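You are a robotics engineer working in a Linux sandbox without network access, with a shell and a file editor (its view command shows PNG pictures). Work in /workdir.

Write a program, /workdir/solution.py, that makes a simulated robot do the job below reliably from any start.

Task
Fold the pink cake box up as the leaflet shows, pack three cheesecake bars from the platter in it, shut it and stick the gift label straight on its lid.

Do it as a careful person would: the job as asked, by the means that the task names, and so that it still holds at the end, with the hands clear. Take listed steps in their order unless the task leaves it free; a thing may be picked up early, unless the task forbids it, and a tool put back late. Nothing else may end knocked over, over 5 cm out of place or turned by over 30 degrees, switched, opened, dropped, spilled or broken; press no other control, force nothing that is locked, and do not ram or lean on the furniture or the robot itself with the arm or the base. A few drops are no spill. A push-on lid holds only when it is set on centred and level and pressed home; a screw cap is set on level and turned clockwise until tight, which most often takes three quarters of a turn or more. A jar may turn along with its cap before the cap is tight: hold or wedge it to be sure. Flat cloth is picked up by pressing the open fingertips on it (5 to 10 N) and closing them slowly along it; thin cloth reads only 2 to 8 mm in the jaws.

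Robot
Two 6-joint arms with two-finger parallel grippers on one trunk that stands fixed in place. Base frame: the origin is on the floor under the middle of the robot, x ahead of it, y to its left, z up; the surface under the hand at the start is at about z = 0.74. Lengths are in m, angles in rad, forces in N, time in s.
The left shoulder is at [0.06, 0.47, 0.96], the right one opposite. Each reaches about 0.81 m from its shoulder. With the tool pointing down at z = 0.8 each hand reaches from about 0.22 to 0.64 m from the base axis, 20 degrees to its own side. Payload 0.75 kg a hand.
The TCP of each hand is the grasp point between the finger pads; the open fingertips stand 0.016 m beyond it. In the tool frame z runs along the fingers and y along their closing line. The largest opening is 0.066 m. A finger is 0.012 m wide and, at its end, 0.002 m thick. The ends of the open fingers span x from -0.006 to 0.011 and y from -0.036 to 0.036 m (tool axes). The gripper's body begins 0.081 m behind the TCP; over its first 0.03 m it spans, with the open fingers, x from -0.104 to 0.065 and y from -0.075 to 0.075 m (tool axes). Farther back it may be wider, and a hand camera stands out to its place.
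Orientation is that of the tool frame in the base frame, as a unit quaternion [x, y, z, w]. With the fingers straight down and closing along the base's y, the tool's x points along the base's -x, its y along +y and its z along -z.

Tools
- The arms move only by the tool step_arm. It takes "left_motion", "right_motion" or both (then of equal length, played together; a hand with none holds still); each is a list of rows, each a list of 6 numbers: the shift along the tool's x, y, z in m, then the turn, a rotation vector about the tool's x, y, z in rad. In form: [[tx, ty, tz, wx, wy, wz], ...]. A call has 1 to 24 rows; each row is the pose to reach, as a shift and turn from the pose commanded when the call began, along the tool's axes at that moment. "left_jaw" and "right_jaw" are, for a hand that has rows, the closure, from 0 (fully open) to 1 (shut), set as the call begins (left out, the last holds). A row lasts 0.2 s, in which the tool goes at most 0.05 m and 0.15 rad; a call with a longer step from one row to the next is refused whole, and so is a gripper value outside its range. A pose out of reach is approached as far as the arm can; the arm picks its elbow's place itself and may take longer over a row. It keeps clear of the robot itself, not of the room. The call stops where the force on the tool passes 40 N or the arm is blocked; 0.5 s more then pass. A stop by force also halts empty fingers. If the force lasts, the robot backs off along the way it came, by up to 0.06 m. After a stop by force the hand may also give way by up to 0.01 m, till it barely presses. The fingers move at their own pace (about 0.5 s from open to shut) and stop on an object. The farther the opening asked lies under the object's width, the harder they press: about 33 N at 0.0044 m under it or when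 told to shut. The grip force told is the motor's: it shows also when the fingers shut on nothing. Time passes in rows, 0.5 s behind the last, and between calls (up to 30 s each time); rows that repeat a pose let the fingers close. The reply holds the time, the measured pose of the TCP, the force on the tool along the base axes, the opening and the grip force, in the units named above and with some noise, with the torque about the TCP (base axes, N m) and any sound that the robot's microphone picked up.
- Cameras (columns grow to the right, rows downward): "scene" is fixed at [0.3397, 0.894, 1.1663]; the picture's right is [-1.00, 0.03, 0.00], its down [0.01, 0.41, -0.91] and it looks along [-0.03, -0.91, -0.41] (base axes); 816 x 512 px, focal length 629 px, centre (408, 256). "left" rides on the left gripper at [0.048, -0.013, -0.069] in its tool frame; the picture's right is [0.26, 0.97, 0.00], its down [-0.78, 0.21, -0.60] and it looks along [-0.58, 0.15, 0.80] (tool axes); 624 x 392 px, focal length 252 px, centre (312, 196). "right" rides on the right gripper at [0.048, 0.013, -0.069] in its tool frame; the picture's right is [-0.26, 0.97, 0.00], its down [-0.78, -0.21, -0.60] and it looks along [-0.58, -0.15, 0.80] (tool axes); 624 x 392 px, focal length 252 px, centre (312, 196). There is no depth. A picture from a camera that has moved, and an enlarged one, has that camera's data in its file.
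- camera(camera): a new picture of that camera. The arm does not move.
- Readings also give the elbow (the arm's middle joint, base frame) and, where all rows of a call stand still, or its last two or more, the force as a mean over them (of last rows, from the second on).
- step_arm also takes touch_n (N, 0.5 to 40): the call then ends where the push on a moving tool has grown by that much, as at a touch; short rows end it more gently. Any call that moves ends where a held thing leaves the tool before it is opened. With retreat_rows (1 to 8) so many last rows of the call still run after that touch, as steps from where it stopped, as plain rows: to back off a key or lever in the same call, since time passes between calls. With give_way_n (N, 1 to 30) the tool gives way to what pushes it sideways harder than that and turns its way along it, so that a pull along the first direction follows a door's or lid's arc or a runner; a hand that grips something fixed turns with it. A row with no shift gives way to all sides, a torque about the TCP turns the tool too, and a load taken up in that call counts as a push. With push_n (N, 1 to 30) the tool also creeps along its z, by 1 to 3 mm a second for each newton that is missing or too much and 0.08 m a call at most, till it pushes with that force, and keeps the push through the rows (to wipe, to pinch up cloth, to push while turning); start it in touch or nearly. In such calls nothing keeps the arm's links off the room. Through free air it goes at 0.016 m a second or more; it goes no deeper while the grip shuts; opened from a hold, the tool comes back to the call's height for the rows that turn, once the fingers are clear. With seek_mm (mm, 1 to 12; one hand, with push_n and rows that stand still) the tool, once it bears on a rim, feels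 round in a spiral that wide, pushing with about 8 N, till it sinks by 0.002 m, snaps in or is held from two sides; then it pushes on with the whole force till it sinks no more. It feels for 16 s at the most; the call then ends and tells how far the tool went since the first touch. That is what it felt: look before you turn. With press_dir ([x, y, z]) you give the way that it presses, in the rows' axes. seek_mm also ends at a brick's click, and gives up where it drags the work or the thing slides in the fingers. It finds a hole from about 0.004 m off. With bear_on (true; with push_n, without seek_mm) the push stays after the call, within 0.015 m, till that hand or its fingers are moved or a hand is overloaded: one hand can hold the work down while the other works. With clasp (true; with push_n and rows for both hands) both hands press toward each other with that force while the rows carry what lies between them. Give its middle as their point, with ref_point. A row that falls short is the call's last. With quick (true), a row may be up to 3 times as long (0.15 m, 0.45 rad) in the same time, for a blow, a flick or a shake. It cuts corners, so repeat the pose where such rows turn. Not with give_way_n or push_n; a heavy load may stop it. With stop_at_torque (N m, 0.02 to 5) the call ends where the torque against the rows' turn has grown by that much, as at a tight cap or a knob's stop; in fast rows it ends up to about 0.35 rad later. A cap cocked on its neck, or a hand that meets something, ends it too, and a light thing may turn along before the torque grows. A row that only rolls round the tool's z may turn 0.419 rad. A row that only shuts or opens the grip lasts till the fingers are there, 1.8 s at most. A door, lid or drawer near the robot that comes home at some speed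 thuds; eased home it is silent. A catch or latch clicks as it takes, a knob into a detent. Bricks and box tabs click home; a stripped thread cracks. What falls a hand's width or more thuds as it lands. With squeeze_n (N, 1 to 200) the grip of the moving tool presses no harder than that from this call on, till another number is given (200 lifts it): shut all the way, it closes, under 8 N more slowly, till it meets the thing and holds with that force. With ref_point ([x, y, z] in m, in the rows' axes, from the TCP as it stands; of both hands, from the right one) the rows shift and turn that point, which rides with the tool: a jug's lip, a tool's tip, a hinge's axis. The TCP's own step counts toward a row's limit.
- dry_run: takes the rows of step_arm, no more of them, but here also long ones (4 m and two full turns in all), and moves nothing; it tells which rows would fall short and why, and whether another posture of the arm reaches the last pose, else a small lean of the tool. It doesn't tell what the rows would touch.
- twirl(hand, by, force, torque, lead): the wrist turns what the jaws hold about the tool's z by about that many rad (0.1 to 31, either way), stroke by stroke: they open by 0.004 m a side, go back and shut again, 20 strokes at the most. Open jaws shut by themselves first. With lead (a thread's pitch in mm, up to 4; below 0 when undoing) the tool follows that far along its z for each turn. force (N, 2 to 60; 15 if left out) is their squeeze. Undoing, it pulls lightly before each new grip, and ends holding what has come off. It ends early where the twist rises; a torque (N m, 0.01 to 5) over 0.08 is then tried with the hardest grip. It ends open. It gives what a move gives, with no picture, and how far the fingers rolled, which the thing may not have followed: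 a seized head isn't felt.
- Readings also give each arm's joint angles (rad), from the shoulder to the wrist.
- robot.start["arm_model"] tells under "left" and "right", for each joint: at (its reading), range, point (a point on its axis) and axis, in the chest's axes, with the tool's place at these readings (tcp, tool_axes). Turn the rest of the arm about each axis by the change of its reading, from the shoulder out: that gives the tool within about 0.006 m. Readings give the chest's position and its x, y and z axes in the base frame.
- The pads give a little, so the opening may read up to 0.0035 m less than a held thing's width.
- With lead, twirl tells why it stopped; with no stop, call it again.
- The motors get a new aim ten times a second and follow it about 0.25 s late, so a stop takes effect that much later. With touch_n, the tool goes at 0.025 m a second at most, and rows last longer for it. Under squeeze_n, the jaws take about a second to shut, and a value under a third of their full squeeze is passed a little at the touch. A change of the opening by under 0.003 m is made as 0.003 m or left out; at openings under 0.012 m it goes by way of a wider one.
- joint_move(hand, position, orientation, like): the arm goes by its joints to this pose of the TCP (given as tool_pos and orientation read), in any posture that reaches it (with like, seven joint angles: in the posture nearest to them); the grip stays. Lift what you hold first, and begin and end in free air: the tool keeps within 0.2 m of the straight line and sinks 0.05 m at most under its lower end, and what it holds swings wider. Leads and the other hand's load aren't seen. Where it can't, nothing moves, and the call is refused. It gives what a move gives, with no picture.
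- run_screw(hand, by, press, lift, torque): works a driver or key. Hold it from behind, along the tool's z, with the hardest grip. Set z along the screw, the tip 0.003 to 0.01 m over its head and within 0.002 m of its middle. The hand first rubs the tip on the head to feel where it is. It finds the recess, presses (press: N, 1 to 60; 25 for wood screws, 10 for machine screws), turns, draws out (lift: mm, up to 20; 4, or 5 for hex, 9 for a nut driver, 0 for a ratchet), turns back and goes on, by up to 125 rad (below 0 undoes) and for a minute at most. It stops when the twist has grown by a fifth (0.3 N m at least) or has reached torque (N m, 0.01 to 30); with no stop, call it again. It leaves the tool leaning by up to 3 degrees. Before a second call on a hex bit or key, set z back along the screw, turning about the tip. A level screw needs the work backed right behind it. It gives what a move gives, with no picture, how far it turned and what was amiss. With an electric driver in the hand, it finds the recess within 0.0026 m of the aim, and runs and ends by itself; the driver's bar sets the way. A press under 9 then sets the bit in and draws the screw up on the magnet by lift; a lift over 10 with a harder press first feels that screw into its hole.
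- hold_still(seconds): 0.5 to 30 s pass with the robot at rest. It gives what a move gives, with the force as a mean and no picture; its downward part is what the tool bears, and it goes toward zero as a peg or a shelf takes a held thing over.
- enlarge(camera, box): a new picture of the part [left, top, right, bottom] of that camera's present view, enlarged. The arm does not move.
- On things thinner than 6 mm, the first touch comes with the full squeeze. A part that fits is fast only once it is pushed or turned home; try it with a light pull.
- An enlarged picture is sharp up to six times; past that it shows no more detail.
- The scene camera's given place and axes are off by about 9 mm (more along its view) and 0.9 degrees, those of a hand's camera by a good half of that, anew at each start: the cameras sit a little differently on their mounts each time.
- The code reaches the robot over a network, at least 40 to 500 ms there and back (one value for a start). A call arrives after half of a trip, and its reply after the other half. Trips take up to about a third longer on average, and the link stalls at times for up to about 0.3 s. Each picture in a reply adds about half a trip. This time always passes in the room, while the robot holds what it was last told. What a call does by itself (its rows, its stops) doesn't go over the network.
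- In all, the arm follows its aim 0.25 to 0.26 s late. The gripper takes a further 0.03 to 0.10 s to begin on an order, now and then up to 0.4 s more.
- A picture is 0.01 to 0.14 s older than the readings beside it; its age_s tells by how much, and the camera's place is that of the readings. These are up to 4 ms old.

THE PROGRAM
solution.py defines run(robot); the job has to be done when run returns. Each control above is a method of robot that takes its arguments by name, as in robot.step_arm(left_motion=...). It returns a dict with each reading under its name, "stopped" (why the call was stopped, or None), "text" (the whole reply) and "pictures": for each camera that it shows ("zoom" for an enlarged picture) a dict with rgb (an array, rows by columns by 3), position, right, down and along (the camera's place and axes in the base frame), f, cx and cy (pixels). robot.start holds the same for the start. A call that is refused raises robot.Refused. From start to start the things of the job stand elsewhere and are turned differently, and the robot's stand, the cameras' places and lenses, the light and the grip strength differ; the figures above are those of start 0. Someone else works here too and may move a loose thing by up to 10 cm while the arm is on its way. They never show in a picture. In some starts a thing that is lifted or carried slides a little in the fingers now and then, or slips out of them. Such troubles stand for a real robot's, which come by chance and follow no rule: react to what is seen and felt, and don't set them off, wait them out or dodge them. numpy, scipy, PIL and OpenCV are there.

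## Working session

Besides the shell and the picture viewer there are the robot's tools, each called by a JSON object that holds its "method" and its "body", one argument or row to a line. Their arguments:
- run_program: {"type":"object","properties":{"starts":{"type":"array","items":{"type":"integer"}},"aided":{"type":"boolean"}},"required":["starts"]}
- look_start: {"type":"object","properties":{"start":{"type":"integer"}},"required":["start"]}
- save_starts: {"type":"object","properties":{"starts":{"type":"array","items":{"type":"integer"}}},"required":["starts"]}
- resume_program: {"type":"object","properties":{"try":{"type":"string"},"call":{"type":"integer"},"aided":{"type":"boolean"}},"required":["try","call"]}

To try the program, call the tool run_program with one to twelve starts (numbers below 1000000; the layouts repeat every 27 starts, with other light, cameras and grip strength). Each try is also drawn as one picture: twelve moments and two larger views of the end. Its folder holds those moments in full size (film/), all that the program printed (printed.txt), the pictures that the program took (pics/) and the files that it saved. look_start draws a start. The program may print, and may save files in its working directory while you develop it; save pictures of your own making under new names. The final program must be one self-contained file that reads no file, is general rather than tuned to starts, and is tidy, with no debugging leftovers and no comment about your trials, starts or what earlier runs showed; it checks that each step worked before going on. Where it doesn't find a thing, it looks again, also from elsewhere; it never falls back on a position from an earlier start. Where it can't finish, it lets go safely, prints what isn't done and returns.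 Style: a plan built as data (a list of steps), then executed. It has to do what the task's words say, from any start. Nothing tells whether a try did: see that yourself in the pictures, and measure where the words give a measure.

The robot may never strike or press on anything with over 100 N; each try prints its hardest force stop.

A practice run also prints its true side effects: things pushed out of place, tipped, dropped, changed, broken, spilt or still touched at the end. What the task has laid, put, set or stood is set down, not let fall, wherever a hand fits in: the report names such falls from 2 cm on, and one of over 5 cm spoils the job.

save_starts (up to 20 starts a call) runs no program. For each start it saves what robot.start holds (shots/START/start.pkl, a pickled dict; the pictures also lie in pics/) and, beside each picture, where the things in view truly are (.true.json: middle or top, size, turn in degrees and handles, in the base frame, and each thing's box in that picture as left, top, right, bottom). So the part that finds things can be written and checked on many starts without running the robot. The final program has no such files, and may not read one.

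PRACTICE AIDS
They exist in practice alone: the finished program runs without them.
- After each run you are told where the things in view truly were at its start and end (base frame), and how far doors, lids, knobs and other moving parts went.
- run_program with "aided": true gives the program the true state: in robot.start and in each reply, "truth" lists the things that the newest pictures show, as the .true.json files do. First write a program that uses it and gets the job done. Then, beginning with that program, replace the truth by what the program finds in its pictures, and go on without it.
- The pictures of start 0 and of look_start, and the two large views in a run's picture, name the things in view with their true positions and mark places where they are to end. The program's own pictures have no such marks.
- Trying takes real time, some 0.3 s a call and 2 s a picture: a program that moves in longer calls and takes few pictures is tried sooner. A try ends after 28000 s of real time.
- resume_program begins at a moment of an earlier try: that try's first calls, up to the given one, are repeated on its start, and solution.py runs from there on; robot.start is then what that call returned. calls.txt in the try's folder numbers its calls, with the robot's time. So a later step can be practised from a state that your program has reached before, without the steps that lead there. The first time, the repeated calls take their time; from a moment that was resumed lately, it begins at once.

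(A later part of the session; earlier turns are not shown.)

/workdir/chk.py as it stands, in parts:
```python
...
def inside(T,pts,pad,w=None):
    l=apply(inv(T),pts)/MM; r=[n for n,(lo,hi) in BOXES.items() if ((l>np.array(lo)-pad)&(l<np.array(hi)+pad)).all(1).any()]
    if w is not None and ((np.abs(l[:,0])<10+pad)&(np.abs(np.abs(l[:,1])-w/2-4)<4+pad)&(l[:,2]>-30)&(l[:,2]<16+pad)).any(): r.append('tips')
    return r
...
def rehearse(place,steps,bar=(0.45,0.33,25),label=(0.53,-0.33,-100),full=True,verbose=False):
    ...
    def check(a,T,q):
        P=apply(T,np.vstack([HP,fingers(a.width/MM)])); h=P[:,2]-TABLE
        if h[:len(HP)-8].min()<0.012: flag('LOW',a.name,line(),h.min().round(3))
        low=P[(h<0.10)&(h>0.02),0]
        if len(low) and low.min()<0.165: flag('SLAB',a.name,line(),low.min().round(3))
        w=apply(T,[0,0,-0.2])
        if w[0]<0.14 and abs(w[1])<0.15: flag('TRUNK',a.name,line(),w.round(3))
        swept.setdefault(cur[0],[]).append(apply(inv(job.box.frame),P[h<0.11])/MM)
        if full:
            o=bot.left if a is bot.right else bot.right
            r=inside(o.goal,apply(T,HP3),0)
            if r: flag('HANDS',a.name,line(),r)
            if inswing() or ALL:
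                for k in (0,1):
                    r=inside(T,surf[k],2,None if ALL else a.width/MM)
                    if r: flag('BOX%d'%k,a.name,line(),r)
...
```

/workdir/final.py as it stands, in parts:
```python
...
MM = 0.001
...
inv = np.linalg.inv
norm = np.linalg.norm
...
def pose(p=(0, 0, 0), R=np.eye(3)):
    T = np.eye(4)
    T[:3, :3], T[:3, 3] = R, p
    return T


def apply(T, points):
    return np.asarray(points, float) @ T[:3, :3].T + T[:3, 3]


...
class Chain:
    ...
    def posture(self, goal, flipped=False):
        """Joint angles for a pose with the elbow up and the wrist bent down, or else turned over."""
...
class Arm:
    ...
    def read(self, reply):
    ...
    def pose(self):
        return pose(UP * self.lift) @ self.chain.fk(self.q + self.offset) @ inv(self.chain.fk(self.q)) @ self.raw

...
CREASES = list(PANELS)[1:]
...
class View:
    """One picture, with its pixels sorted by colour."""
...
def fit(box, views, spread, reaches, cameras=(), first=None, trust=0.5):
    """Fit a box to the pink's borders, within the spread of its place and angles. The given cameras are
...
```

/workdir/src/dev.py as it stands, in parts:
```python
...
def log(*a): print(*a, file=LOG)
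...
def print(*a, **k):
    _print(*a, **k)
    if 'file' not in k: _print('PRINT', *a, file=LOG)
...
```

```bash
cd /workdir; cat > dev/gl.py <<'E'
import sys,re,glob,pickle,json,numpy as np
sys.path.insert(0,'/workdir')
import final as S
from final import *
from PIL import Image
np.set_printoptions(suppress=True,linewidth=200)
def load(c):
    class U(pickle.Unpickler):
        def persistent_load(s,k): return None if k in('api','view') else getattr(S,k[6:])
        def find_class(s,m,n):
            return getattr(S,n) if hasattr(S,n) and not m.startswith('numpy') else super().find_class(m,n)
    return U(open(c,'rb')).load()
def ck(run,call):
    t=[l.split()[1] for l in open(f'runs/{run}/calls.txt') if l.split()[0]==str(call)][0]
    for c in glob.glob(f'ck/{float(t):.2f}_*'):
        d=load(c)
        if d[1]==call: return d
def view(job,f,name,flip=False):
    p=json.load(open(f[:-4]+'.json')); p['rgb']=np.array(Image.open(f).convert('RGB'))
    cam=job.cameras[name]
    if name=='scene': return View(cam,p)
    s=1 if name=='right' else -1
    M=pose([0.048,0.013*s,-0.069],Rotation.from_matrix(np.array([[-0.26*s,0.97,0],[-0.78,-0.21*s,-0.6],[-0.58,-0.15*s,0.8]]).T).as_matrix())
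    told=pose(p['position'],Rotation.from_matrix(np.array([p['right'],p['down'],p['along']]).T).as_matrix())
    return View(cam,p,cam.arm.chain.posture(told@inv(M),flip)[0])
if __name__=='__main__':
  for run in sys.argv[1:]:
    L=open(f'runs/{run}/log.txt').read().split('\n')
    pics=sorted(glob.glob(f'runs/{run}/pics/*.png'),key=lambda f:int(f.split('/')[-1].split('_')[0]))
    pics=[f for f in pics if int(f.split('/')[-1].split('_')[0])>0]
    k=-1; last=None; step=0; looked=False; out=[]
    off=None
    for i,l in enumerate(L):
        m=re.match(r'== call (\d+) .* next (\d+)',l)
        if m: last,step,looked=int(m[1]),int(m[2]),False
        if l.startswith('LOOK'): looked=True
        if re.match(r'\s+\d+ came ',l):
            k+=1
            name=l.split()[-1]
            if 'glance' in l and name!='scene' and step>=int(8) and not looked:
                n=int(l.split()[0])
                cands=[f for f in pics if f.endswith(name+'.png')]
                # picture numbers run ahead of calls by one for each extra picture; match by position
                d=ck(run,last)
                if d is None: continue
                job=d[2]
                prev=[x for x in L[:i] if re.search(r' '+name[0].upper()+r'\[',x)][-1]
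                tip=np.array(list(map(float,re.search(name[0].upper()+r'\[(.*?)\]',prev)[1].split())))
                best=None
                for f in cands:
                    if -2<=int(f.split('/')[-1].split('_')[0])-n<120:
                        p=json.load(open(f[:-4]+'.json')); e=norm(apply(inv(job.box.frame),np.array(p['position'])+0.098*np.array(p['along']))/MM-tip)
                        if e<45 and best is None: best=(e,f)
                if best is None: continue
                v=view(job,best[1],name)
                b,sp,share=fit(job.box,[v],[0.01,0.01,2]+[3]*len(CREASES),(16,10,6,4),trust=0.08)
                e=(apply(inv(job.box.frame)@b.frame,np.r_[tip[:2],0]*MM)/MM)[:2]-tip[:2]
                print(run,step,name,best[1].split('/')[-1],tip,'shift',e.round(1),'sp',(sp[:2]*1000).round(1),'share',round(share,2))
E
python3 dev/gl.py 089_start31 089_start33 089_start29 2>&1 | tail -50
```

```text
089_start31 8 right 446_right.png [147.7  -2.7  87.5] shift [ 0.7 -0.3] sp [0.8 0.5] share 1.0
089_start31 9 left 471_left.png [-145.9  -25.5   91. ] shift [-0.2  0.6] sp [2.8 1.7] share 1.0
089_start31 10 left 526_left.png [-145.1  -24.4   92. ] shift [0.5 0.2] sp [2.  1.7] share 1.0
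089_start31 11 right 557_right.png [ 50.1 -22.8 116.6] shift [ 0.4 -2.1] sp [2.4 1.5] share 1.0
089_start31 12 right 557_right.png [ 48.6 -25.  112.4] shift [ 0.1 -1.2] sp [2.4 1.5] share 0.94
089_start31 13 left 679_left.png [-48.  -19.7 112.8] shift [ 0.4 -1.8] sp [3.  3.9] share 0.79
089_start31 14 left 679_left.png [-50.7 -23.7 118.4] shift [ 2.2 -1.5] sp [3.  3.8] share 0.8
089_start31 17 left 868_left.png [ -3.7  -5.4 104.3] shift [ 0.3 -0.1] sp [3.9 2.3] share 0.62
089_start31 18 left 911_left.png [-89.7 -22.5 114.2] shift [ 0.6 -1.5] sp [3.  3.3] share 0.9
089_start31 19 right 951_right.png [ 92.  -21.6 111. ] shift [ 1.  -1.6] sp [2.5 1. ] share 0.96
089_start31 20 left 992_left.png [-88.5 -18.9 112.3] shift [-0.6 -0.2] sp [3.2 1.8] share 1.0
089_start31 21 right 1061_right.png [ 68.  -87.  100.3] shift [-0.6 -0.2] sp [1.  2.7] share 0.97
089_start31 22 left 1106_left.png [-71.7 -86.3  99.2] shift [1.8 0.5] sp [1.3 3.2] share 1.0
089_start31 23 left 1151_left.png [-85.5 -25.8 110.1] shift [ 0.7 -0.9] sp [3.  1.6] share 0.96
089_start33 8 right 368_right.png [147.4   0.6  90.2] shift [-1.6  1.4] sp [1.  0.5] share 1.0
089_start33 9 right 368_right.png [146.4 -26.3  92.2] shift [-0.7  0.9] sp [1.5 0.7] share 0.54
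089_start33 10 left 420_left.png [-145.9  -24.4   89.9] shift [ 0.2 -0.9] sp [1.7 1.4] share 0.97
089_start33 11 right 447_right.png [ 51.2 -22.2 111.5] shift [-0.2 -1.9] sp [2.8 1.9] share 0.89
089_start33 12 right 447_right.png [ 49.6 -22.6 112.1] shift [ 0.2 -0.9] sp [3. 2.] share 0.79
089_start33 13 left 565_left.png [-50.1 -22.9 110.5] shift [ 2.3 -1.1] sp [2.6 2.1] share 0.87
089_start33 14 left 565_left.png [-51.5 -22.7 108. ] shift [ 2.9 -0.1] sp [2.6 1.8] share 0.88
089_start33 17 left 746_left.png [  1.8  -5.8 103.9] shift [ 0.5 -2.5] sp [2.6 2.3] share 0.68
089_start33 18 left 787_left.png [-87.5 -19.4 114.6] shift [-1.1 -1.6] sp [2.6 1.3] share 0.97
089_start33 19 right 827_right.png [ 91.8 -20.9 109.5] shift [-1.  -1.5] sp [2.7 1.4] share 0.88
089_start33 20 left 867_left.png [-88.6 -17.4 113.5] shift [-3.2 -1.2] sp [3.2 1.8] share 1.0
089_start33 21 right 907_right.png [ 71.3 -83.7 101. ] shift [-3.   1.5] sp [1.1 2.9] share 1.0
089_start33 22 left 952_left.png [-69.4 -85.7 101. ] shift [1.  0.6] sp [1.1 2.9] share 1.0
089_start33 23 left 995_left.png [-89.2 -21.7 113. ] shift [-1.6 -0.8] sp [2.8 1.2] share 0.91
089_start33 24 left 995_left.png [-67.8 -18.1 111.4] shift [-3.7  2.8] sp [2.2 1.1] share 0.79
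089_start29 8 right 423_right.png [152.4  -2.7  86.3] shift [1.5 1.1] sp [1.3 1.2] share 1.0
089_start29 9 right 423_right.png [140.7 -19.5  93.9] shift [3.1 0.4] sp [2.  1.5] share 0.57
089_start29 10 left 479_left.png [-149.   -23.9   92.7] shift [-0.8 -1.2] sp [1.7 0.9] share 0.92
089_start29 11 right 509_right.png [ 49.4 -19.1 112.8] shift [ 0.8 -1.1] sp [2.6 2. ] share 0.83
089_start29 12 right 509_right.png [ 53.  -24.3 108.9] shift [ 0.  -0.8] sp [2.4 1.9] share 0.83
089_start29 13 left 637_left.png [-48.1 -19.4 117.2] shift [ 0.1 -3.2] sp [2.5 1.6] share 0.94
089_start29 14 left 637_left.png [-52.8 -25.7 108.4] shift [ 0.6 -2.2] sp [2.5 1.6] share 0.94
089_start29 17 left 1023_left.png [  0.6  -9.1 102.8] shift [-1.  -3.7] sp [2.3 2.3] share 0.8
089_start29 18 left 1067_left.png [-85.  -18.9 115.1] shift [-2.4 -3. ] sp [2.4 1.1] share 0.95
089_start29 19 right 1108_right.png [ 89.4 -19.3 111.4] shift [ 1.3 -2.2] sp [2.5 1.1] share 0.92
089_start29 20 left 1147_left.png [-88.  -24.1 112.8] shift [-3.1 -2.2] sp [2.7 1. ] share 0.97
089_start29 21 right 1187_right.png [ 71.9 -90.8  94.3] shift [-1.   0.4] sp [1.  2.7] share 1.0
089_start29 22 left 1230_left.png [-73.2 -85.  103.9] shift [-2.1  0.2] sp [0.9 2.4] share 1.0
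089_start29 23 left 1273_left.png [-82.9 -23.7 110.1] shift [-2.1 -2.7] sp [3.3 1.3] share 0.91
089_start29 24 left 1273_left.png [-68.6 -14.1 118.3] shift [-1.8  0.7] sp [2.5 3.4] share 0.52
```

```bash
cd /workdir; sed -n '70,140p' chk.py; ALL=1 python3 chk.py all 18 19 20 21 22 23 2>&1 | cut -c1-170 | head -60
```

```text
        a.anchored=True
        if q is not None: a.q=a.q_goal=q; a.raw=a.goal=a.command=a.chain.fk(q); check(a,a.goal,q); clock[0]+=1.5; clock[1]+=1
    def wait(s): clock[0]+=s
    type(bot).heard=property(lambda s:'click',lambda s,v:None)
    bot.move=move; bot.anchor=sync; bot.aim=lambda a,T,q:sync(a,q); job.has_moved=lambda a:False; job.check_jaws=lambda *a:None; job.look=lambda **k:None; bot.wait=wait
    job.glance=lambda a:None; job.pinch=lambda a,*k:bot.go(a,*[a.goal]*5,jaw=0); job.view=lambda n:FakeView(job); job.bars_packed=lambda:0
    B=flat(bar[0],bar[1],TABLE,bar[2]); S.find_bars=lambda v:[B]*1; job.find_again=lambda a,p,f,n:f; S.peaks=lambda *a:[]; S.find_label=lambda v:[flat(label[0],label[1],0.815,label[2])]
    job.box=Box(*place); surf[:]=[np.zeros((1,3))]*2
    for s in SIDE:
        a=job.hands(s)[0]; sync(a,a.chain.posture(hand_pose(AHEAD,s,*PARK))[0])
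    issues.clear()
    for i,step in enumerate(PLAN):
        after=job.box.folded(step.folds)
        if i in steps:
            cur[0]=i; t0=list(clock)
            if place[0] is not None and full: surf[:]=surface(job.box),surface(after)
            try: step.skill(job,*step.args); job.park()
            except Trouble as e:
                flag('TROUBLE','',str(e))
                for s in SIDE:
                    a=job.hands(s)[0]; a.push=np.zeros(3); sync(a,a.chain.posture(hand_pose(AHEAD,s,*PARK))[0])
            if verbose:
                print(i,step.title,'%.0f s %d calls'%(clock[0]-t0[0],clock[1]-t0[1]))
                for k,v in issues.get(i,{}).items(): print('    ',*k,*v)
        job.box=after; job.folds.update(step.folds)
    return issues,swept
if __name__=='__main__':
    if sys.argv[1]=='all':
        for i,step in enumerate(PLAN):
            if i and (len(sys.argv)<3 or str(i) in sys.argv[2:]): rehearse((min(step.need.best[0],0.36) if i<3 else step.need.best[0],0,-90),[i],verbose=True)
    elif sys.argv[1]=='corners':
        import itertools
        for i in map(int,sys.argv[2:]):
            n=PLAN[i].need; bad=[]
            for c in itertools.product(*zip(np.subtract(n.low,(.007,.007,2.5)),np.add(n.high,(.007,.007,2.5)))):
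                r=rehearse(c,[i],full=False)[0].get(i)
                if r: bad.append(f'{np.round(c,3).tolist()} '+' '.join(sorted({k[0]+':'+k[1][:1] for k in r})))
            print(i,PLAN[i].title,*bad,sep='\n      ',flush=True)
    elif sys.argv[1]=='label':
        rehearse((0.41,0,-90),[24],label=tuple(map(float,sys.argv[2:5])),verbose=True)
    elif sys.argv[1]=='at':
        rehearse(tuple(map(float,sys.argv[2:5])),list(map(int,sys.argv[5:])),verbose=True)
    else:
        for i in map(int,sys.argv[2:]):
            print(i,PLAN[i].title,'  rows X, groups yaw -105 -97 -90 -83 -75, columns Y -.06..+.09')
            for X in (0.30,0.32,0.34,0.36,0.38,0.40):
                row=[]
                for yaw in(-105,-97,-90,-83,-75):
                    g=''
                    for Y in (-0.06,-0.01,0.04,0.09):
                        r=rehearse((X,Y,yaw),[i],full=False)[0].get(i)
                        g+='.' if not r else sorted({'UNREACH':'U','TROUBLE':'U','SLAB':'b','SINGULAR':'s','STRETCH':'x','LOW':'l','TRUNK':'t'}[k[0]] for k in r)[0]
                    row.append(g)
                print('%.2f'%X,*row,flush=True)
18 fold the tuck 57 s 28 calls
     STRETCH right park: self.bot.swing(arm, goal, jaw=66) [ 0.33 -0.18  2.86 -0.78 -1.17 -0.98]
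19 turn the left wing 60 s 27 calls
     STRETCH left park: self.bot.swing(arm, goal, jaw=66) [ 0.58 -0.36  2.88 -0.37 -0.82  0.17]
20 turn the right wing 60 s 27 calls
     STRETCH right park: self.bot.swing(arm, goal, jaw=66) [ 0.58 -0.36  2.88 -0.37 -0.82  0.17]
21 fold the left wing 60 s 31 calls
     BOX0 left squeeze_wing: bot.insist(arm, astride(66, 37, 12), along=inward, step=0.01 ['fing']
     BOX0 left squeeze_wing: bot.insist(arm, astride(52, 37, 10), along=inward, step=0.01 ['fing']
     BOX1 left squeeze_wing: bot.insist(arm, astride(52, 37, 10), along=inward, step=0.01 ['fing']
     BOX0 left squeeze_wing: bot.go(arm, *[astride(50, 22, 3)] * 6, jaw=0, squeeze_n=9, p ['fing']
     BOX1 left squeeze_wing: bot.go(arm, *[astride(50, 22, 3)] * 6, jaw=0, squeeze_n=9, p ['fing']
     BOX0 left squeeze_wing: bot.go(arm, astride(50, 30, 4), jaw=30, squeeze_n=200) ['fing']
     BOX1 left squeeze_wing: bot.go(arm, astride(50, 30, 4), jaw=30, squeeze_n=200) ['fing']
     BOX0 left squeeze_wing: bot.go(arm, astride(56, 40, 5), jaw=42) ['fing']
     BOX1 left squeeze_wing: bot.go(arm, astride(56, 40, 5), jaw=42) ['fing']
     BOX0 left squeeze_wing: bot.go(arm, astride(70, 44, 5), astride(100, 44, 5), astride ['fing']
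22 fold the right wing 60 s 31 calls
     BOX0 right squeeze_wing: bot.insist(arm, astride(66, 37, 12), along=inward, step=0.01 ['fing']
     BOX0 right squeeze_wing: bot.insist(arm, astride(52, 37, 10), along=inward, step=0.01 ['fing']
     BOX1 right squeeze_wing: bot.insist(arm, astride(52, 37, 10), along=inward, step=0.01 ['fing']
     BOX0 right squeeze_wing: bot.go(arm, *[astride(50, 22, 3)] * 6, jaw=0, squeeze_n=9, p ['fing']
     BOX1 right squeeze_wing: bot.go(arm, *[astride(50, 22, 3)] * 6, jaw=0, squeeze_n=9, p ['fing']
     BOX0 right squeeze_wing: bot.go(arm, astride(50, 30, 4), jaw=30, squeeze_n=200) ['fing']
     BOX1 right squeeze_wing: bot.go(arm, astride(50, 30, 4), jaw=30, squeeze_n=200) ['fing']
     BOX0 right squeeze_wing: bot.go(arm, astride(56, 40, 5), jaw=42) ['fing']
     BOX1 right squeeze_wing: bot.go(arm, astride(56, 40, 5), jaw=42) ['fing']
     BOX0 right squeeze_wing: bot.go(arm, astride(70, 44, 5), astride(100, 44, 5), astride ['fing']
23 shut the lid 49 s 26 calls
     BOX0 right shut: bot.go(right, on_tuck(start, max(bent, 90), 52), on_tuck(sta ['fing']
     BOX0 right shut: bot.go(right, on_tuck(max(lid, start), tuck, width), jaw=wid ['fing']
     BOX0 right shut: bot.go(right, on_tuck(max(lid, start), 135, 30), step=0.006, ['rail', 'fing']
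     BOX0 right let_go: self.bot.go(arm, raised(arm.goal, rise)) ['rail']
     BOX0 right park: self.bot.swing(arm, goal, jaw=66) ['rail']
```

```bash
cd /workdir; python3 - <<'E'
import sys; sys.path.insert(0,'dev'); from sub import sub
sub('chk.py',"r=inside(T,surf[k],2,None if ALL else a.width/MM)","r=inside(T,surf[k],float(os.environ.get('PAD',2)),None if ALL else a.width/MM); r=[n for n in r if not(os.environ.get('PAD') and n=='fing')]")
E
PAD=8 ALL=1 python3 chk.py all 2>&1 | grep -v STRETCH | cut -c1-150 | head -70
```

```text
1 raise the front wall 24 s 13 calls
2 raise the front wall more 24 s 13 calls
3 raise the left end 28 s 13 calls
4 raise the right end 28 s 13 calls
5 fold the back wall 85 s 40 calls
     BOX1 left fold_back_wall: bot.go(left, ear(45), step=0.01) ['rail']
     BOX0 left fold_back_wall: bot.go(left, *map(ear, np.linspace(start, 140, 9)), push=-6  ['cam']
     BOX1 left fold_back_wall: bot.go(left, *map(ear, np.linspace(start, 140, 9)), push=-6  ['rail', 'cam']
     BOX1 right fold_back_wall: bot.go(right, finger(60, 40, 90)) ['cam']
     BOX1 right fold_back_wall: bot.settle(right, raised(behind(136), 15)) ['rail', 'cam', 'mount', 'body']
     BOX1 right fold_back_wall: bot.go(right, behind(136), behind(140)) ['rail', 'cam', 'mount', 'body']
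     BOX0 left fold_back_wall: bot.go(left, left.goal, left.goal, jaw=36, push=0) ['rail', 'cam']
     BOX1 left fold_back_wall: bot.go(left, left.goal, left.goal, jaw=36, push=0) ['rail', 'cam']
     BOX1 right fold_back_wall: bot.go(right, behind(147), behind(154), step=0.005, push=-12 ['rail', 'cam', 'mount', 'body']
     BOX1 right fold_back_wall: bot.go(right, behind(147), behind(138), step=0.005, push=-3  ['rail', 'cam', 'mount', 'body']
     BOX0 left fold_back_wall: bot.go(left, *[left.goal] * 5, jaw=0, push=-4 * UP) ['rail', 'cam']
     BOX1 left fold_back_wall: bot.go(left, *[left.goal] * 5, jaw=0, push=-4 * UP) ['rail', 'cam']
     BOX1 right fold_back_wall: bot.go(right, raised(behind(138), 20), finger(60, 40, 90), f ['rail', 'cam', 'mount', 'body']
     BOX0 left fold_back_wall: bot.go(left, ear(130), ear(120), ear(108), self.back_ear(-1, ['rail', 'cam']
     BOX1 left fold_back_wall: bot.go(left, ear(130), ear(120), ear(108), self.back_ear(-1, ['rail', 'cam']
     BOX0 left fold_back_wall: bot.go(left, left.goal, left.goal, jaw=30, push=0) ['cam']
     BOX1 left fold_back_wall: bot.go(left, left.goal, left.goal, jaw=30, push=0) ['cam']
6 fold the left back ear 65 s 27 calls
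     BOX0 left take_back_ear: bot.go(arm, drawn_back(astride, 4), grip, step=0.012) ['cam']
     BOX1 left take_back_ear: bot.go(arm, drawn_back(astride, 4), grip, step=0.012) ['cam']
     BOX0 left take_back_ear: bot.go(arm, grip, jaw=24) ['cam']
     BOX1 left take_back_ear: bot.go(arm, grip, jaw=24) ['cam']
     BOX0 left take_back_ear: self.pinch(arm) ['cam']
     BOX1 left take_back_ear: self.pinch(arm) ['cam']
     BOX0 left turn_ear: self.bot.go(arm, *arm.within_reach([ear(angle) for angle in  ['cam']
     BOX1 left turn_ear: self.bot.go(arm, *arm.within_reach([ear(angle) for angle in  ['cam']
     BOX0 left turn_ear: self.bot.go(arm, ear(130), ear(120), ear(107), ear(94)) ['rail']
     BOX1 left turn_ear: self.bot.go(arm, ear(130), ear(120), ear(107), ear(94)) ['rail']
     BOX0 left turn_ear: self.bot.go(arm, arm.goal, arm.goal, jaw=24) ['cam']
     BOX1 left turn_ear: self.bot.go(arm, arm.goal, arm.goal, jaw=24) ['cam']
7 fold the right back ear 66 s 27 calls
     BOX0 right take_back_ear: bot.go(arm, drawn_back(astride, 4), grip, step=0.012) ['cam']
     BOX1 right take_back_ear: bot.go(arm, drawn_back(astride, 4), grip, step=0.012) ['cam']
     BOX0 right take_back_ear: bot.go(arm, grip, jaw=24) ['cam']
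     BOX1 right take_back_ear: bot.go(arm, grip, jaw=24) ['cam']
     BOX0 right take_back_ear: self.pinch(arm) ['cam']
     BOX1 right take_back_ear: self.pinch(arm) ['cam']
     BOX0 right turn_ear: self.bot.go(arm, *arm.within_reach([ear(angle) for angle in  ['cam']
     BOX1 right turn_ear: self.bot.go(arm, *arm.within_reach([ear(angle) for angle in  ['cam']
     BOX0 right turn_ear: self.bot.go(arm, ear(130), ear(120), ear(107), ear(94)) ['rail']
     BOX1 right turn_ear: self.bot.go(arm, ear(130), ear(120), ear(107), ear(94)) ['rail']
     BOX0 right turn_ear: self.bot.go(arm, arm.goal, arm.goal, jaw=24) ['cam']
     BOX1 right turn_ear: self.bot.go(arm, arm.goal, arm.goal, jaw=24) ['cam']
8 fold the front wall 50 s 12 calls
     BOX0 left fold_front_wall: bot.go(left, arc(25, 58, 5), arc(40, 52, 0), arc(55, 50, -5) ['cam']
     BOX1 left fold_front_wall: bot.go(left, arc(25, 58, 5), arc(40, 52, 0), arc(55, 50, -5) ['cam']
9 fold the left front ear 53 s 16 calls
     BOX0 left turn_ear: self.bot.go(arm, *arm.within_reach([ear(angle) for angle in  ['cam']
     BOX1 left turn_ear: self.bot.go(arm, *arm.within_reach([ear(angle) for angle in  ['cam']
     BOX0 left turn_ear: self.bot.go(arm, ear(130), ear(120), ear(107), ear(94)) ['cam']
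     BOX1 left turn_ear: self.bot.go(arm, ear(130), ear(120), ear(107), ear(94)) ['cam']
     BOX0 left turn_ear: self.bot.go(arm, arm.goal, arm.goal, jaw=24) ['cam']
     BOX1 left turn_ear: self.bot.go(arm, arm.goal, arm.goal, jaw=24) ['cam']
     BOX0 left fold_front_ear: bot.go(arm, raised(ear(90), 68)) ['cam']
     BOX1 left fold_front_ear: bot.go(arm, raised(ear(90), 68)) ['cam']
10 fold the right front ear 53 s 16 calls
     BOX0 right turn_ear: self.bot.go(arm, *arm.within_reach([ear(angle) for angle in  ['cam']
     BOX1 right turn_ear: self.bot.go(arm, *arm.within_reach([ear(angle) for angle in  ['cam']
     BOX0 right turn_ear: self.bot.go(arm, ear(130), ear(120), ear(107), ear(94)) ['cam']
     BOX1 right turn_ear: self.bot.go(arm, ear(130), ear(120), ear(107), ear(94)) ['cam']
     BOX0 right turn_ear: self.bot.go(arm, arm.goal, arm.goal, jaw=24) ['cam']
     BOX1 right turn_ear: self.bot.go(arm, arm.goal, arm.goal, jaw=24) ['cam']
     BOX0 right fold_front_ear: bot.go(arm, raised(ear(90), 68)) ['cam']
     BOX1 right fold_front_ear: bot.go(arm, raised(ear(90), 68)) ['cam']
11 crease the left wall 63 s 22 calls
```

```bash
cd /workdir && ls && wc -l src/*.py && cat devcfg.py && cat mk.sh
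```

```text
chk.py
ck
dev
devcfg.py
final.py
lay.py
mk.sh
mont.py
pics
runs
shots
solution.py
src
start0
tr.sh
   133 src/a_kin.py
   206 src/b_arm.py
   130 src/c_model.py
   224 src/d_sight.py
   120 src/dev.py
    98 src/e_things.py
   423 src/exp.py
   100 src/f_room.py
   240 src/g_bench.py
   468 src/h_job.py
    86 src/i_plan.py
  2228 total
STOP = 15; LIMIT = 4800; PEEK = ['latch_side']; HOOK = ''; XN = 20
cd /workdir && cat src/[a-i]_*.py > final.py && if [ "$1" = final ]; then cp final.py solution.py; else cat final.py src/dev.py > solution.py; fi && python3 -c "import solution"
```

```bash
cd /workdir && cat src/g_bench.py
```

```text
AHEAD = flat(0, 0, TABLE, -90)  # a frame like the box's, with x to the robot's right and y ahead of it
PARK = (250, 295, 230), (27, -2), (-1, 0)
VIEWPOINTS = [PARK, ((330, 380, 330), (25, 0), (-1, 0)), ((230, 260, 340), (10, -10), (-1, 1))]
LOOKOUTS = [((y, 430, 360), (0, 0), (-1, 0)) for y in (450, 540, 630, 360)] + [((450, x, 360), (0, -10), (-0.5, 1)) for x in (260, 400)]
SURVEY = [((300, 290, 260), (0, -12), (0, 1)), ((160, 360, 280), (6, -38), (-0.3, 1)), ((160, 290, 150), (10, -25), (-0.8, 1)),
          ((240, 330, 160), (40, 0), (-1, 0)), ((220, 460, 180), (12, 10), (-1, -0.7)), ((140, 500, 190), (8, 12), (-0.2, -1)), PARK]
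SIDE = {-1: 'left', 1: 'right'}


def hand_pose(frame, s, tip, lean=(0, 0), mount=(0, -1)):
    """A hand with its fingertips at a point (mm), its back leaning toward x and y (degrees) and the mount of its
    camera pointing a way. With s = -1 all is mirrored to the left."""
    mirror = np.array([s, 1, 1])
    R = axes(-mirror * (*np.tan(np.radians(lean)), 1), -mirror * (*mount, 0))
    return frame @ pose(mirror * tip * MM - R @ TIP, R)


def straddle(T, way, width):
    """An open hand with one fingertip where the shut hand has both, and the other one toward a side."""
    return pose(T[:3, 1] * np.sign(T[:3, 1] @ way) * width / 2 * MM) @ T


def on_label(label, y, z, down):
    """A hand that reaches along a label to a point (mm) on or over its middle line, pointing down by an angle."""
    return label @ pose(np.array([0, y, z]) * MM, axes((0, cosd(down), -sind(down)), (1, 0, 0))) @ pose(-TIP)


def raised(T, height):
    return pose(UP * height * MM) @ T


def drawn_back(T, distance):
    return T @ pose([0, 0, -distance * MM])


class Bench:
    """The robot with what it has seen of the box and the room: looking, holding and dragging."""

    def __init__(self, api):
        self.bot = Robot(api)
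        self.cameras = {'scene': Camera('scene'), **{arm.name: Camera(arm.name, arm) for arm in self.bot.arms}}
        self.room = Room()
        self.box, self.views, self.checked = None, [], False
        self.folds = {}  # the angle at which each crease was left

    def hands(self, s):
        """The arm on one side, and the other one."""
        return self.bot.arms[::-s]

    def way(self, x, y):
        return self.box.frame[:3, :3] @ (x, y, 0)

    def on(self, s, *place):
        return hand_pose(self.box.frame, s, *place)

    def where(self, arm, local=TIP):
        """A point of the hand in the box's frame, in mm."""
        return apply(inv(self.box.frame) @ arm.pose, local) / MM

    def view(self, name):
        camera = self.cameras[name]
        return View(camera, self.bot.api.camera(camera=name)['pictures'][name], camera.arm and camera.arm.q)

    def park(self, *sides, place=PARK):
        for s in sides or (1, -1):
            arm, goal = self.hands(s)[0], hand_pose(AHEAD, s, *place)
            if np.abs(arm.goal - goal).max() > 0.01 or arm.width < 0.06:
                self.bot.swing(arm, goal, jaw=66)

    def withdraw(self):
        """Let go of the card and draw back whichever hand is near it, one that holds it down last."""
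        for arm in sorted(self.bot.arms, key=lambda arm: -arm.push[2]):
            self.bot.anchor(arm)
            arm.rest()
            try:
                if arm.tip[2] < TABLE + 0.215:
                    self.bot.go(arm, *[arm.goal] * 3, jaw=66 * (arm.width > MM), squeeze_n=200)
                    self.bot.go(arm, raised(drawn_back(arm.goal, 55), 15), step=0.015)
                    self.bot.go(arm, raised(arm.goal, max(0, 130 - (arm.tip[2] - TABLE) / MM)))
            except (Trouble, self.bot.api.Refused) as trouble:
                print(f'drawing back: {trouble}')

    def survey(self):
        """Look at the blank from all round, to learn the errors of arms and cameras, and at what stands near it."""
        for arm in self.bot.arms:
            self.bot.anchor(arm)
        views = []
        for place in SURVEY:
            self.bot.move({self.hands(s)[0]: [hand_pose(AHEAD, s, *place)] for s in SIDE}, dict.fromkeys(self.bot.arms, 0), 0.04)
            views += [self.view(name) for name in SIDE.values()]
        views.append(self.view('scene'))
        box, _, share = calibrate(views[::-1])
        for arm in self.bot.arms:
            arm.goal = arm.chain.fk(arm.q_goal + arm.offset)
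        if share < 0.85:
            raise Trouble('the pictures do not agree on the blank')
        foot = find_leaflet(views)
        if foot is None:
            raise Trouble('the leaflet is not in sight')
        self.room.note_leaflet(foot)
        self.seek_bars(box, 3)
        self.seek_label()
        self.box = box

    def seek_bars(self, box, count):
        """The bars outside the box, seen from as many lookouts as it takes."""
        bars = []
        for place in LOOKOUTS:
            self.bot.swing(self.bot.left, hand_pose(AHEAD, -1, *place), jaw=0)
            bars += [bar for bar in find_bars(self.view('left')) if not near(bar, bars) and not near(bar, [box.frame], 0.09)]
            if len(bars) >= count:
                break
        if not bars:
            raise Trouble('no bar is in sight')
        self.room.note_bars(bars)
        return bars

    def seek_label(self):
        for place in LOOKOUTS:
            self.bot.swing(self.bot.right, hand_pose(AHEAD, 1, *place), jaw=66)
            for label in find_label(self.view('right')):
                self.room.note_label(label)
                return label
        raise Trouble('the label is not in sight')

    def look(self, expected={}, watched=(), likely=True, sides=()):
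        """Park the hands and fit the box to all three pictures, with the expected folds or the former ones.
        Where the pictures can hardly tell those apart, it counts whether the expected ones are likely."""
        guesses = [Box(*self.box.place, {**self.folds, **folds}) for folds in [expected, {}][:1 + bool(expected)]]
        far = [(x, y, yaw) for x in (-0.07, 0, 0.07) for y in (-0.07, 0, 0.07) for yaw in (-25, 0, 25)]
        for place in VIEWPOINTS:
            self.park(*sides, place=place)
            self.views = [self.view(name) for name in self.cameras]
            for shifts, enough in (([(0, 0, 0)], 0.7), (far, 0.55)):
                results = [measure(guess, self.views, watched, shifts) for guess in guesses]
                best = np.argmax([result[0] for result in results] + np.array([12 if likely else -12, 0])[:len(results)])
                _, box, share = results[best]
                if share > enough:
                    self.box, self.checked = box, False
                    self.folds = {**guesses[best].angles, **{name: box.angles[name] for name in watched}}
                    return
        raise Trouble('the box does not look as it should')

    def has_moved(self, arm):
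        """Whether the box has left its place, as a hand and the scene camera see it."""
        box = climb(self.box, [self.view(arm.name), self.view('scene')], (20, 8))[1]
        return norm((box.place - self.box.place) * LEVER) > 0.018

    def glance(self, arm):
        """Make sure, just before it is first touched, that the box is where it was."""
        if not self.checked:
            self.checked = True
            if self.has_moved(arm):
                raise Trouble('the box has been moved')

    def hover(self, arm, spot, high=90):
        """Bring the shut fingertips from above to just over a spot."""
        height = (apply(spot, TIP)[2] - TABLE) / MM
        self.bot.swing(arm, raised(spot, max(high - height, 45)), jaw=0)
        self.glance(arm)
        self.bot.settle(arm, raised(spot, 12))

    def hold(self, arm, spot, force, high=90):
        """Press the shut fingertips on a spot, and keep them there."""
        bot = self.bot
        self.hover(arm, spot, high)
        bot.go(arm, raised(spot, 2))
        bot.go(arm, arm.goal, arm.goal, push=-force * UP)
        if abs(arm.force[2] - force) > 3:
            bot.go(arm, arm.goal, push=arm.push + np.clip(arm.force[2] - force, -8, 8) * UP)
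        if apply(spot, TIP)[2] < TABLE + 0.005:
            self.note_height(arm, CARD)

    def note_height(self, arm, height):
        """Correct an arm's reading of its height while its fingertips press on a surface at a known one (mm)."""
        error = TABLE + height * MM - arm.tip[2]
        if abs(error) < 0.005 and arm.force[2] > 5:
            arm.lift += error

    def let_go(self, arm, rise=80):
        self.bot.go(arm, arm.goal, push=0)
        self.bot.go(arm, raised(arm.goal, rise))

    def handle(self, s):
        """Where a hand holds one side of the box down once the back wall is up."""
        if self.folds.get(f'{SIDE[s]} outer', 0) < 20:
            return self.on(s, (145, -25, 3), (0, -10), (1, 0))
        if self.folds.get('lid', 0) > 83:
            return self.on(s, (66, -15, 66), (20, 0), (1, 0))
        if self.folds.get(f'{SIDE[s]} outer', 0) > 78:
            return self.on(s, (87, -20, 68), (35, 0), (1, 0))
        return self.on(s, (50, -22, 3), (4, 0), (1, 0))

    def bring(self, need):
        """Drag the box with both hands till it stands as a step needs it."""
        for _ in range(8):
            goal = self.room.station(self.box, need)
            if goal is None:
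                return
            route = self.room.route(self.box, goal)
            if self.box.angles['back'] < 30:
                spots, count = self.room.grips(self.box, route)
                if count < 2:
                    raise Trouble('the hands find no hold on the blank')
                tips = [apply(inv(AHEAD) @ self.box.frame, np.r_[spot[:2], 3] * MM) / MM for spot in spots]
                self.drag([hand_pose(AHEAD, 1, tip, (0, 0), (0, 1)) for tip in tips], route[:count])
            else:
                self.drag([self.handle(s) for s in SIDE], route)
            self.look()
        raise Trouble('the box does not get to its place')

    def drag(self, spots, route, force=9):
        bot = self.bot
        for arm, spot in zip(bot.arms, spots):
            self.hold(arm, spot, force)
        grips = {arm: apply(inv(route[0]) @ arm.goal, TIP) for arm in bot.arms}
        for first in range(1, len(route), 2):
            paths = {}
            for arm, grip in grips.items():
                ways = [apply(frame, grip) - apply(arm.goal, TIP) for frame in route[first:first + 2]]
                paths[arm] = [pose(way) @ arm.goal for way in ways]
                arm.push = 0.5 * force * ways[-1] / max(norm(ways[-1]), 0.005) + UP * (arm.push[2] + 0.5 * (arm.force[2] - force))
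            bot.move(paths, step=0.008)
        for arm in bot.arms:
            arm.push = np.zeros(3)
        for rise in (10, 70):
            bot.move({arm: [raised(arm.goal, rise)] for arm in bot.arms})
        self.box = Box(*route[-1][:2, 3], yaw_of(route[-1]), self.box.angles)

    def pinch(self, arm):
        """Shut the jaws on the card."""
        self.bot.go(arm, *[arm.goal] * 5, jaw=0, squeeze_n=200)
        self.check_jaws(arm, 0.8, 5)

    def check_jaws(self, arm, least, most):
        """Make sure by the jaws' opening (mm) that they hold what they should."""
        if not least < arm.width / MM < most:
            raise Trouble(f'the {arm.name} hand has no proper hold: its jaws read {arm.width / MM:.1f} mm')
```

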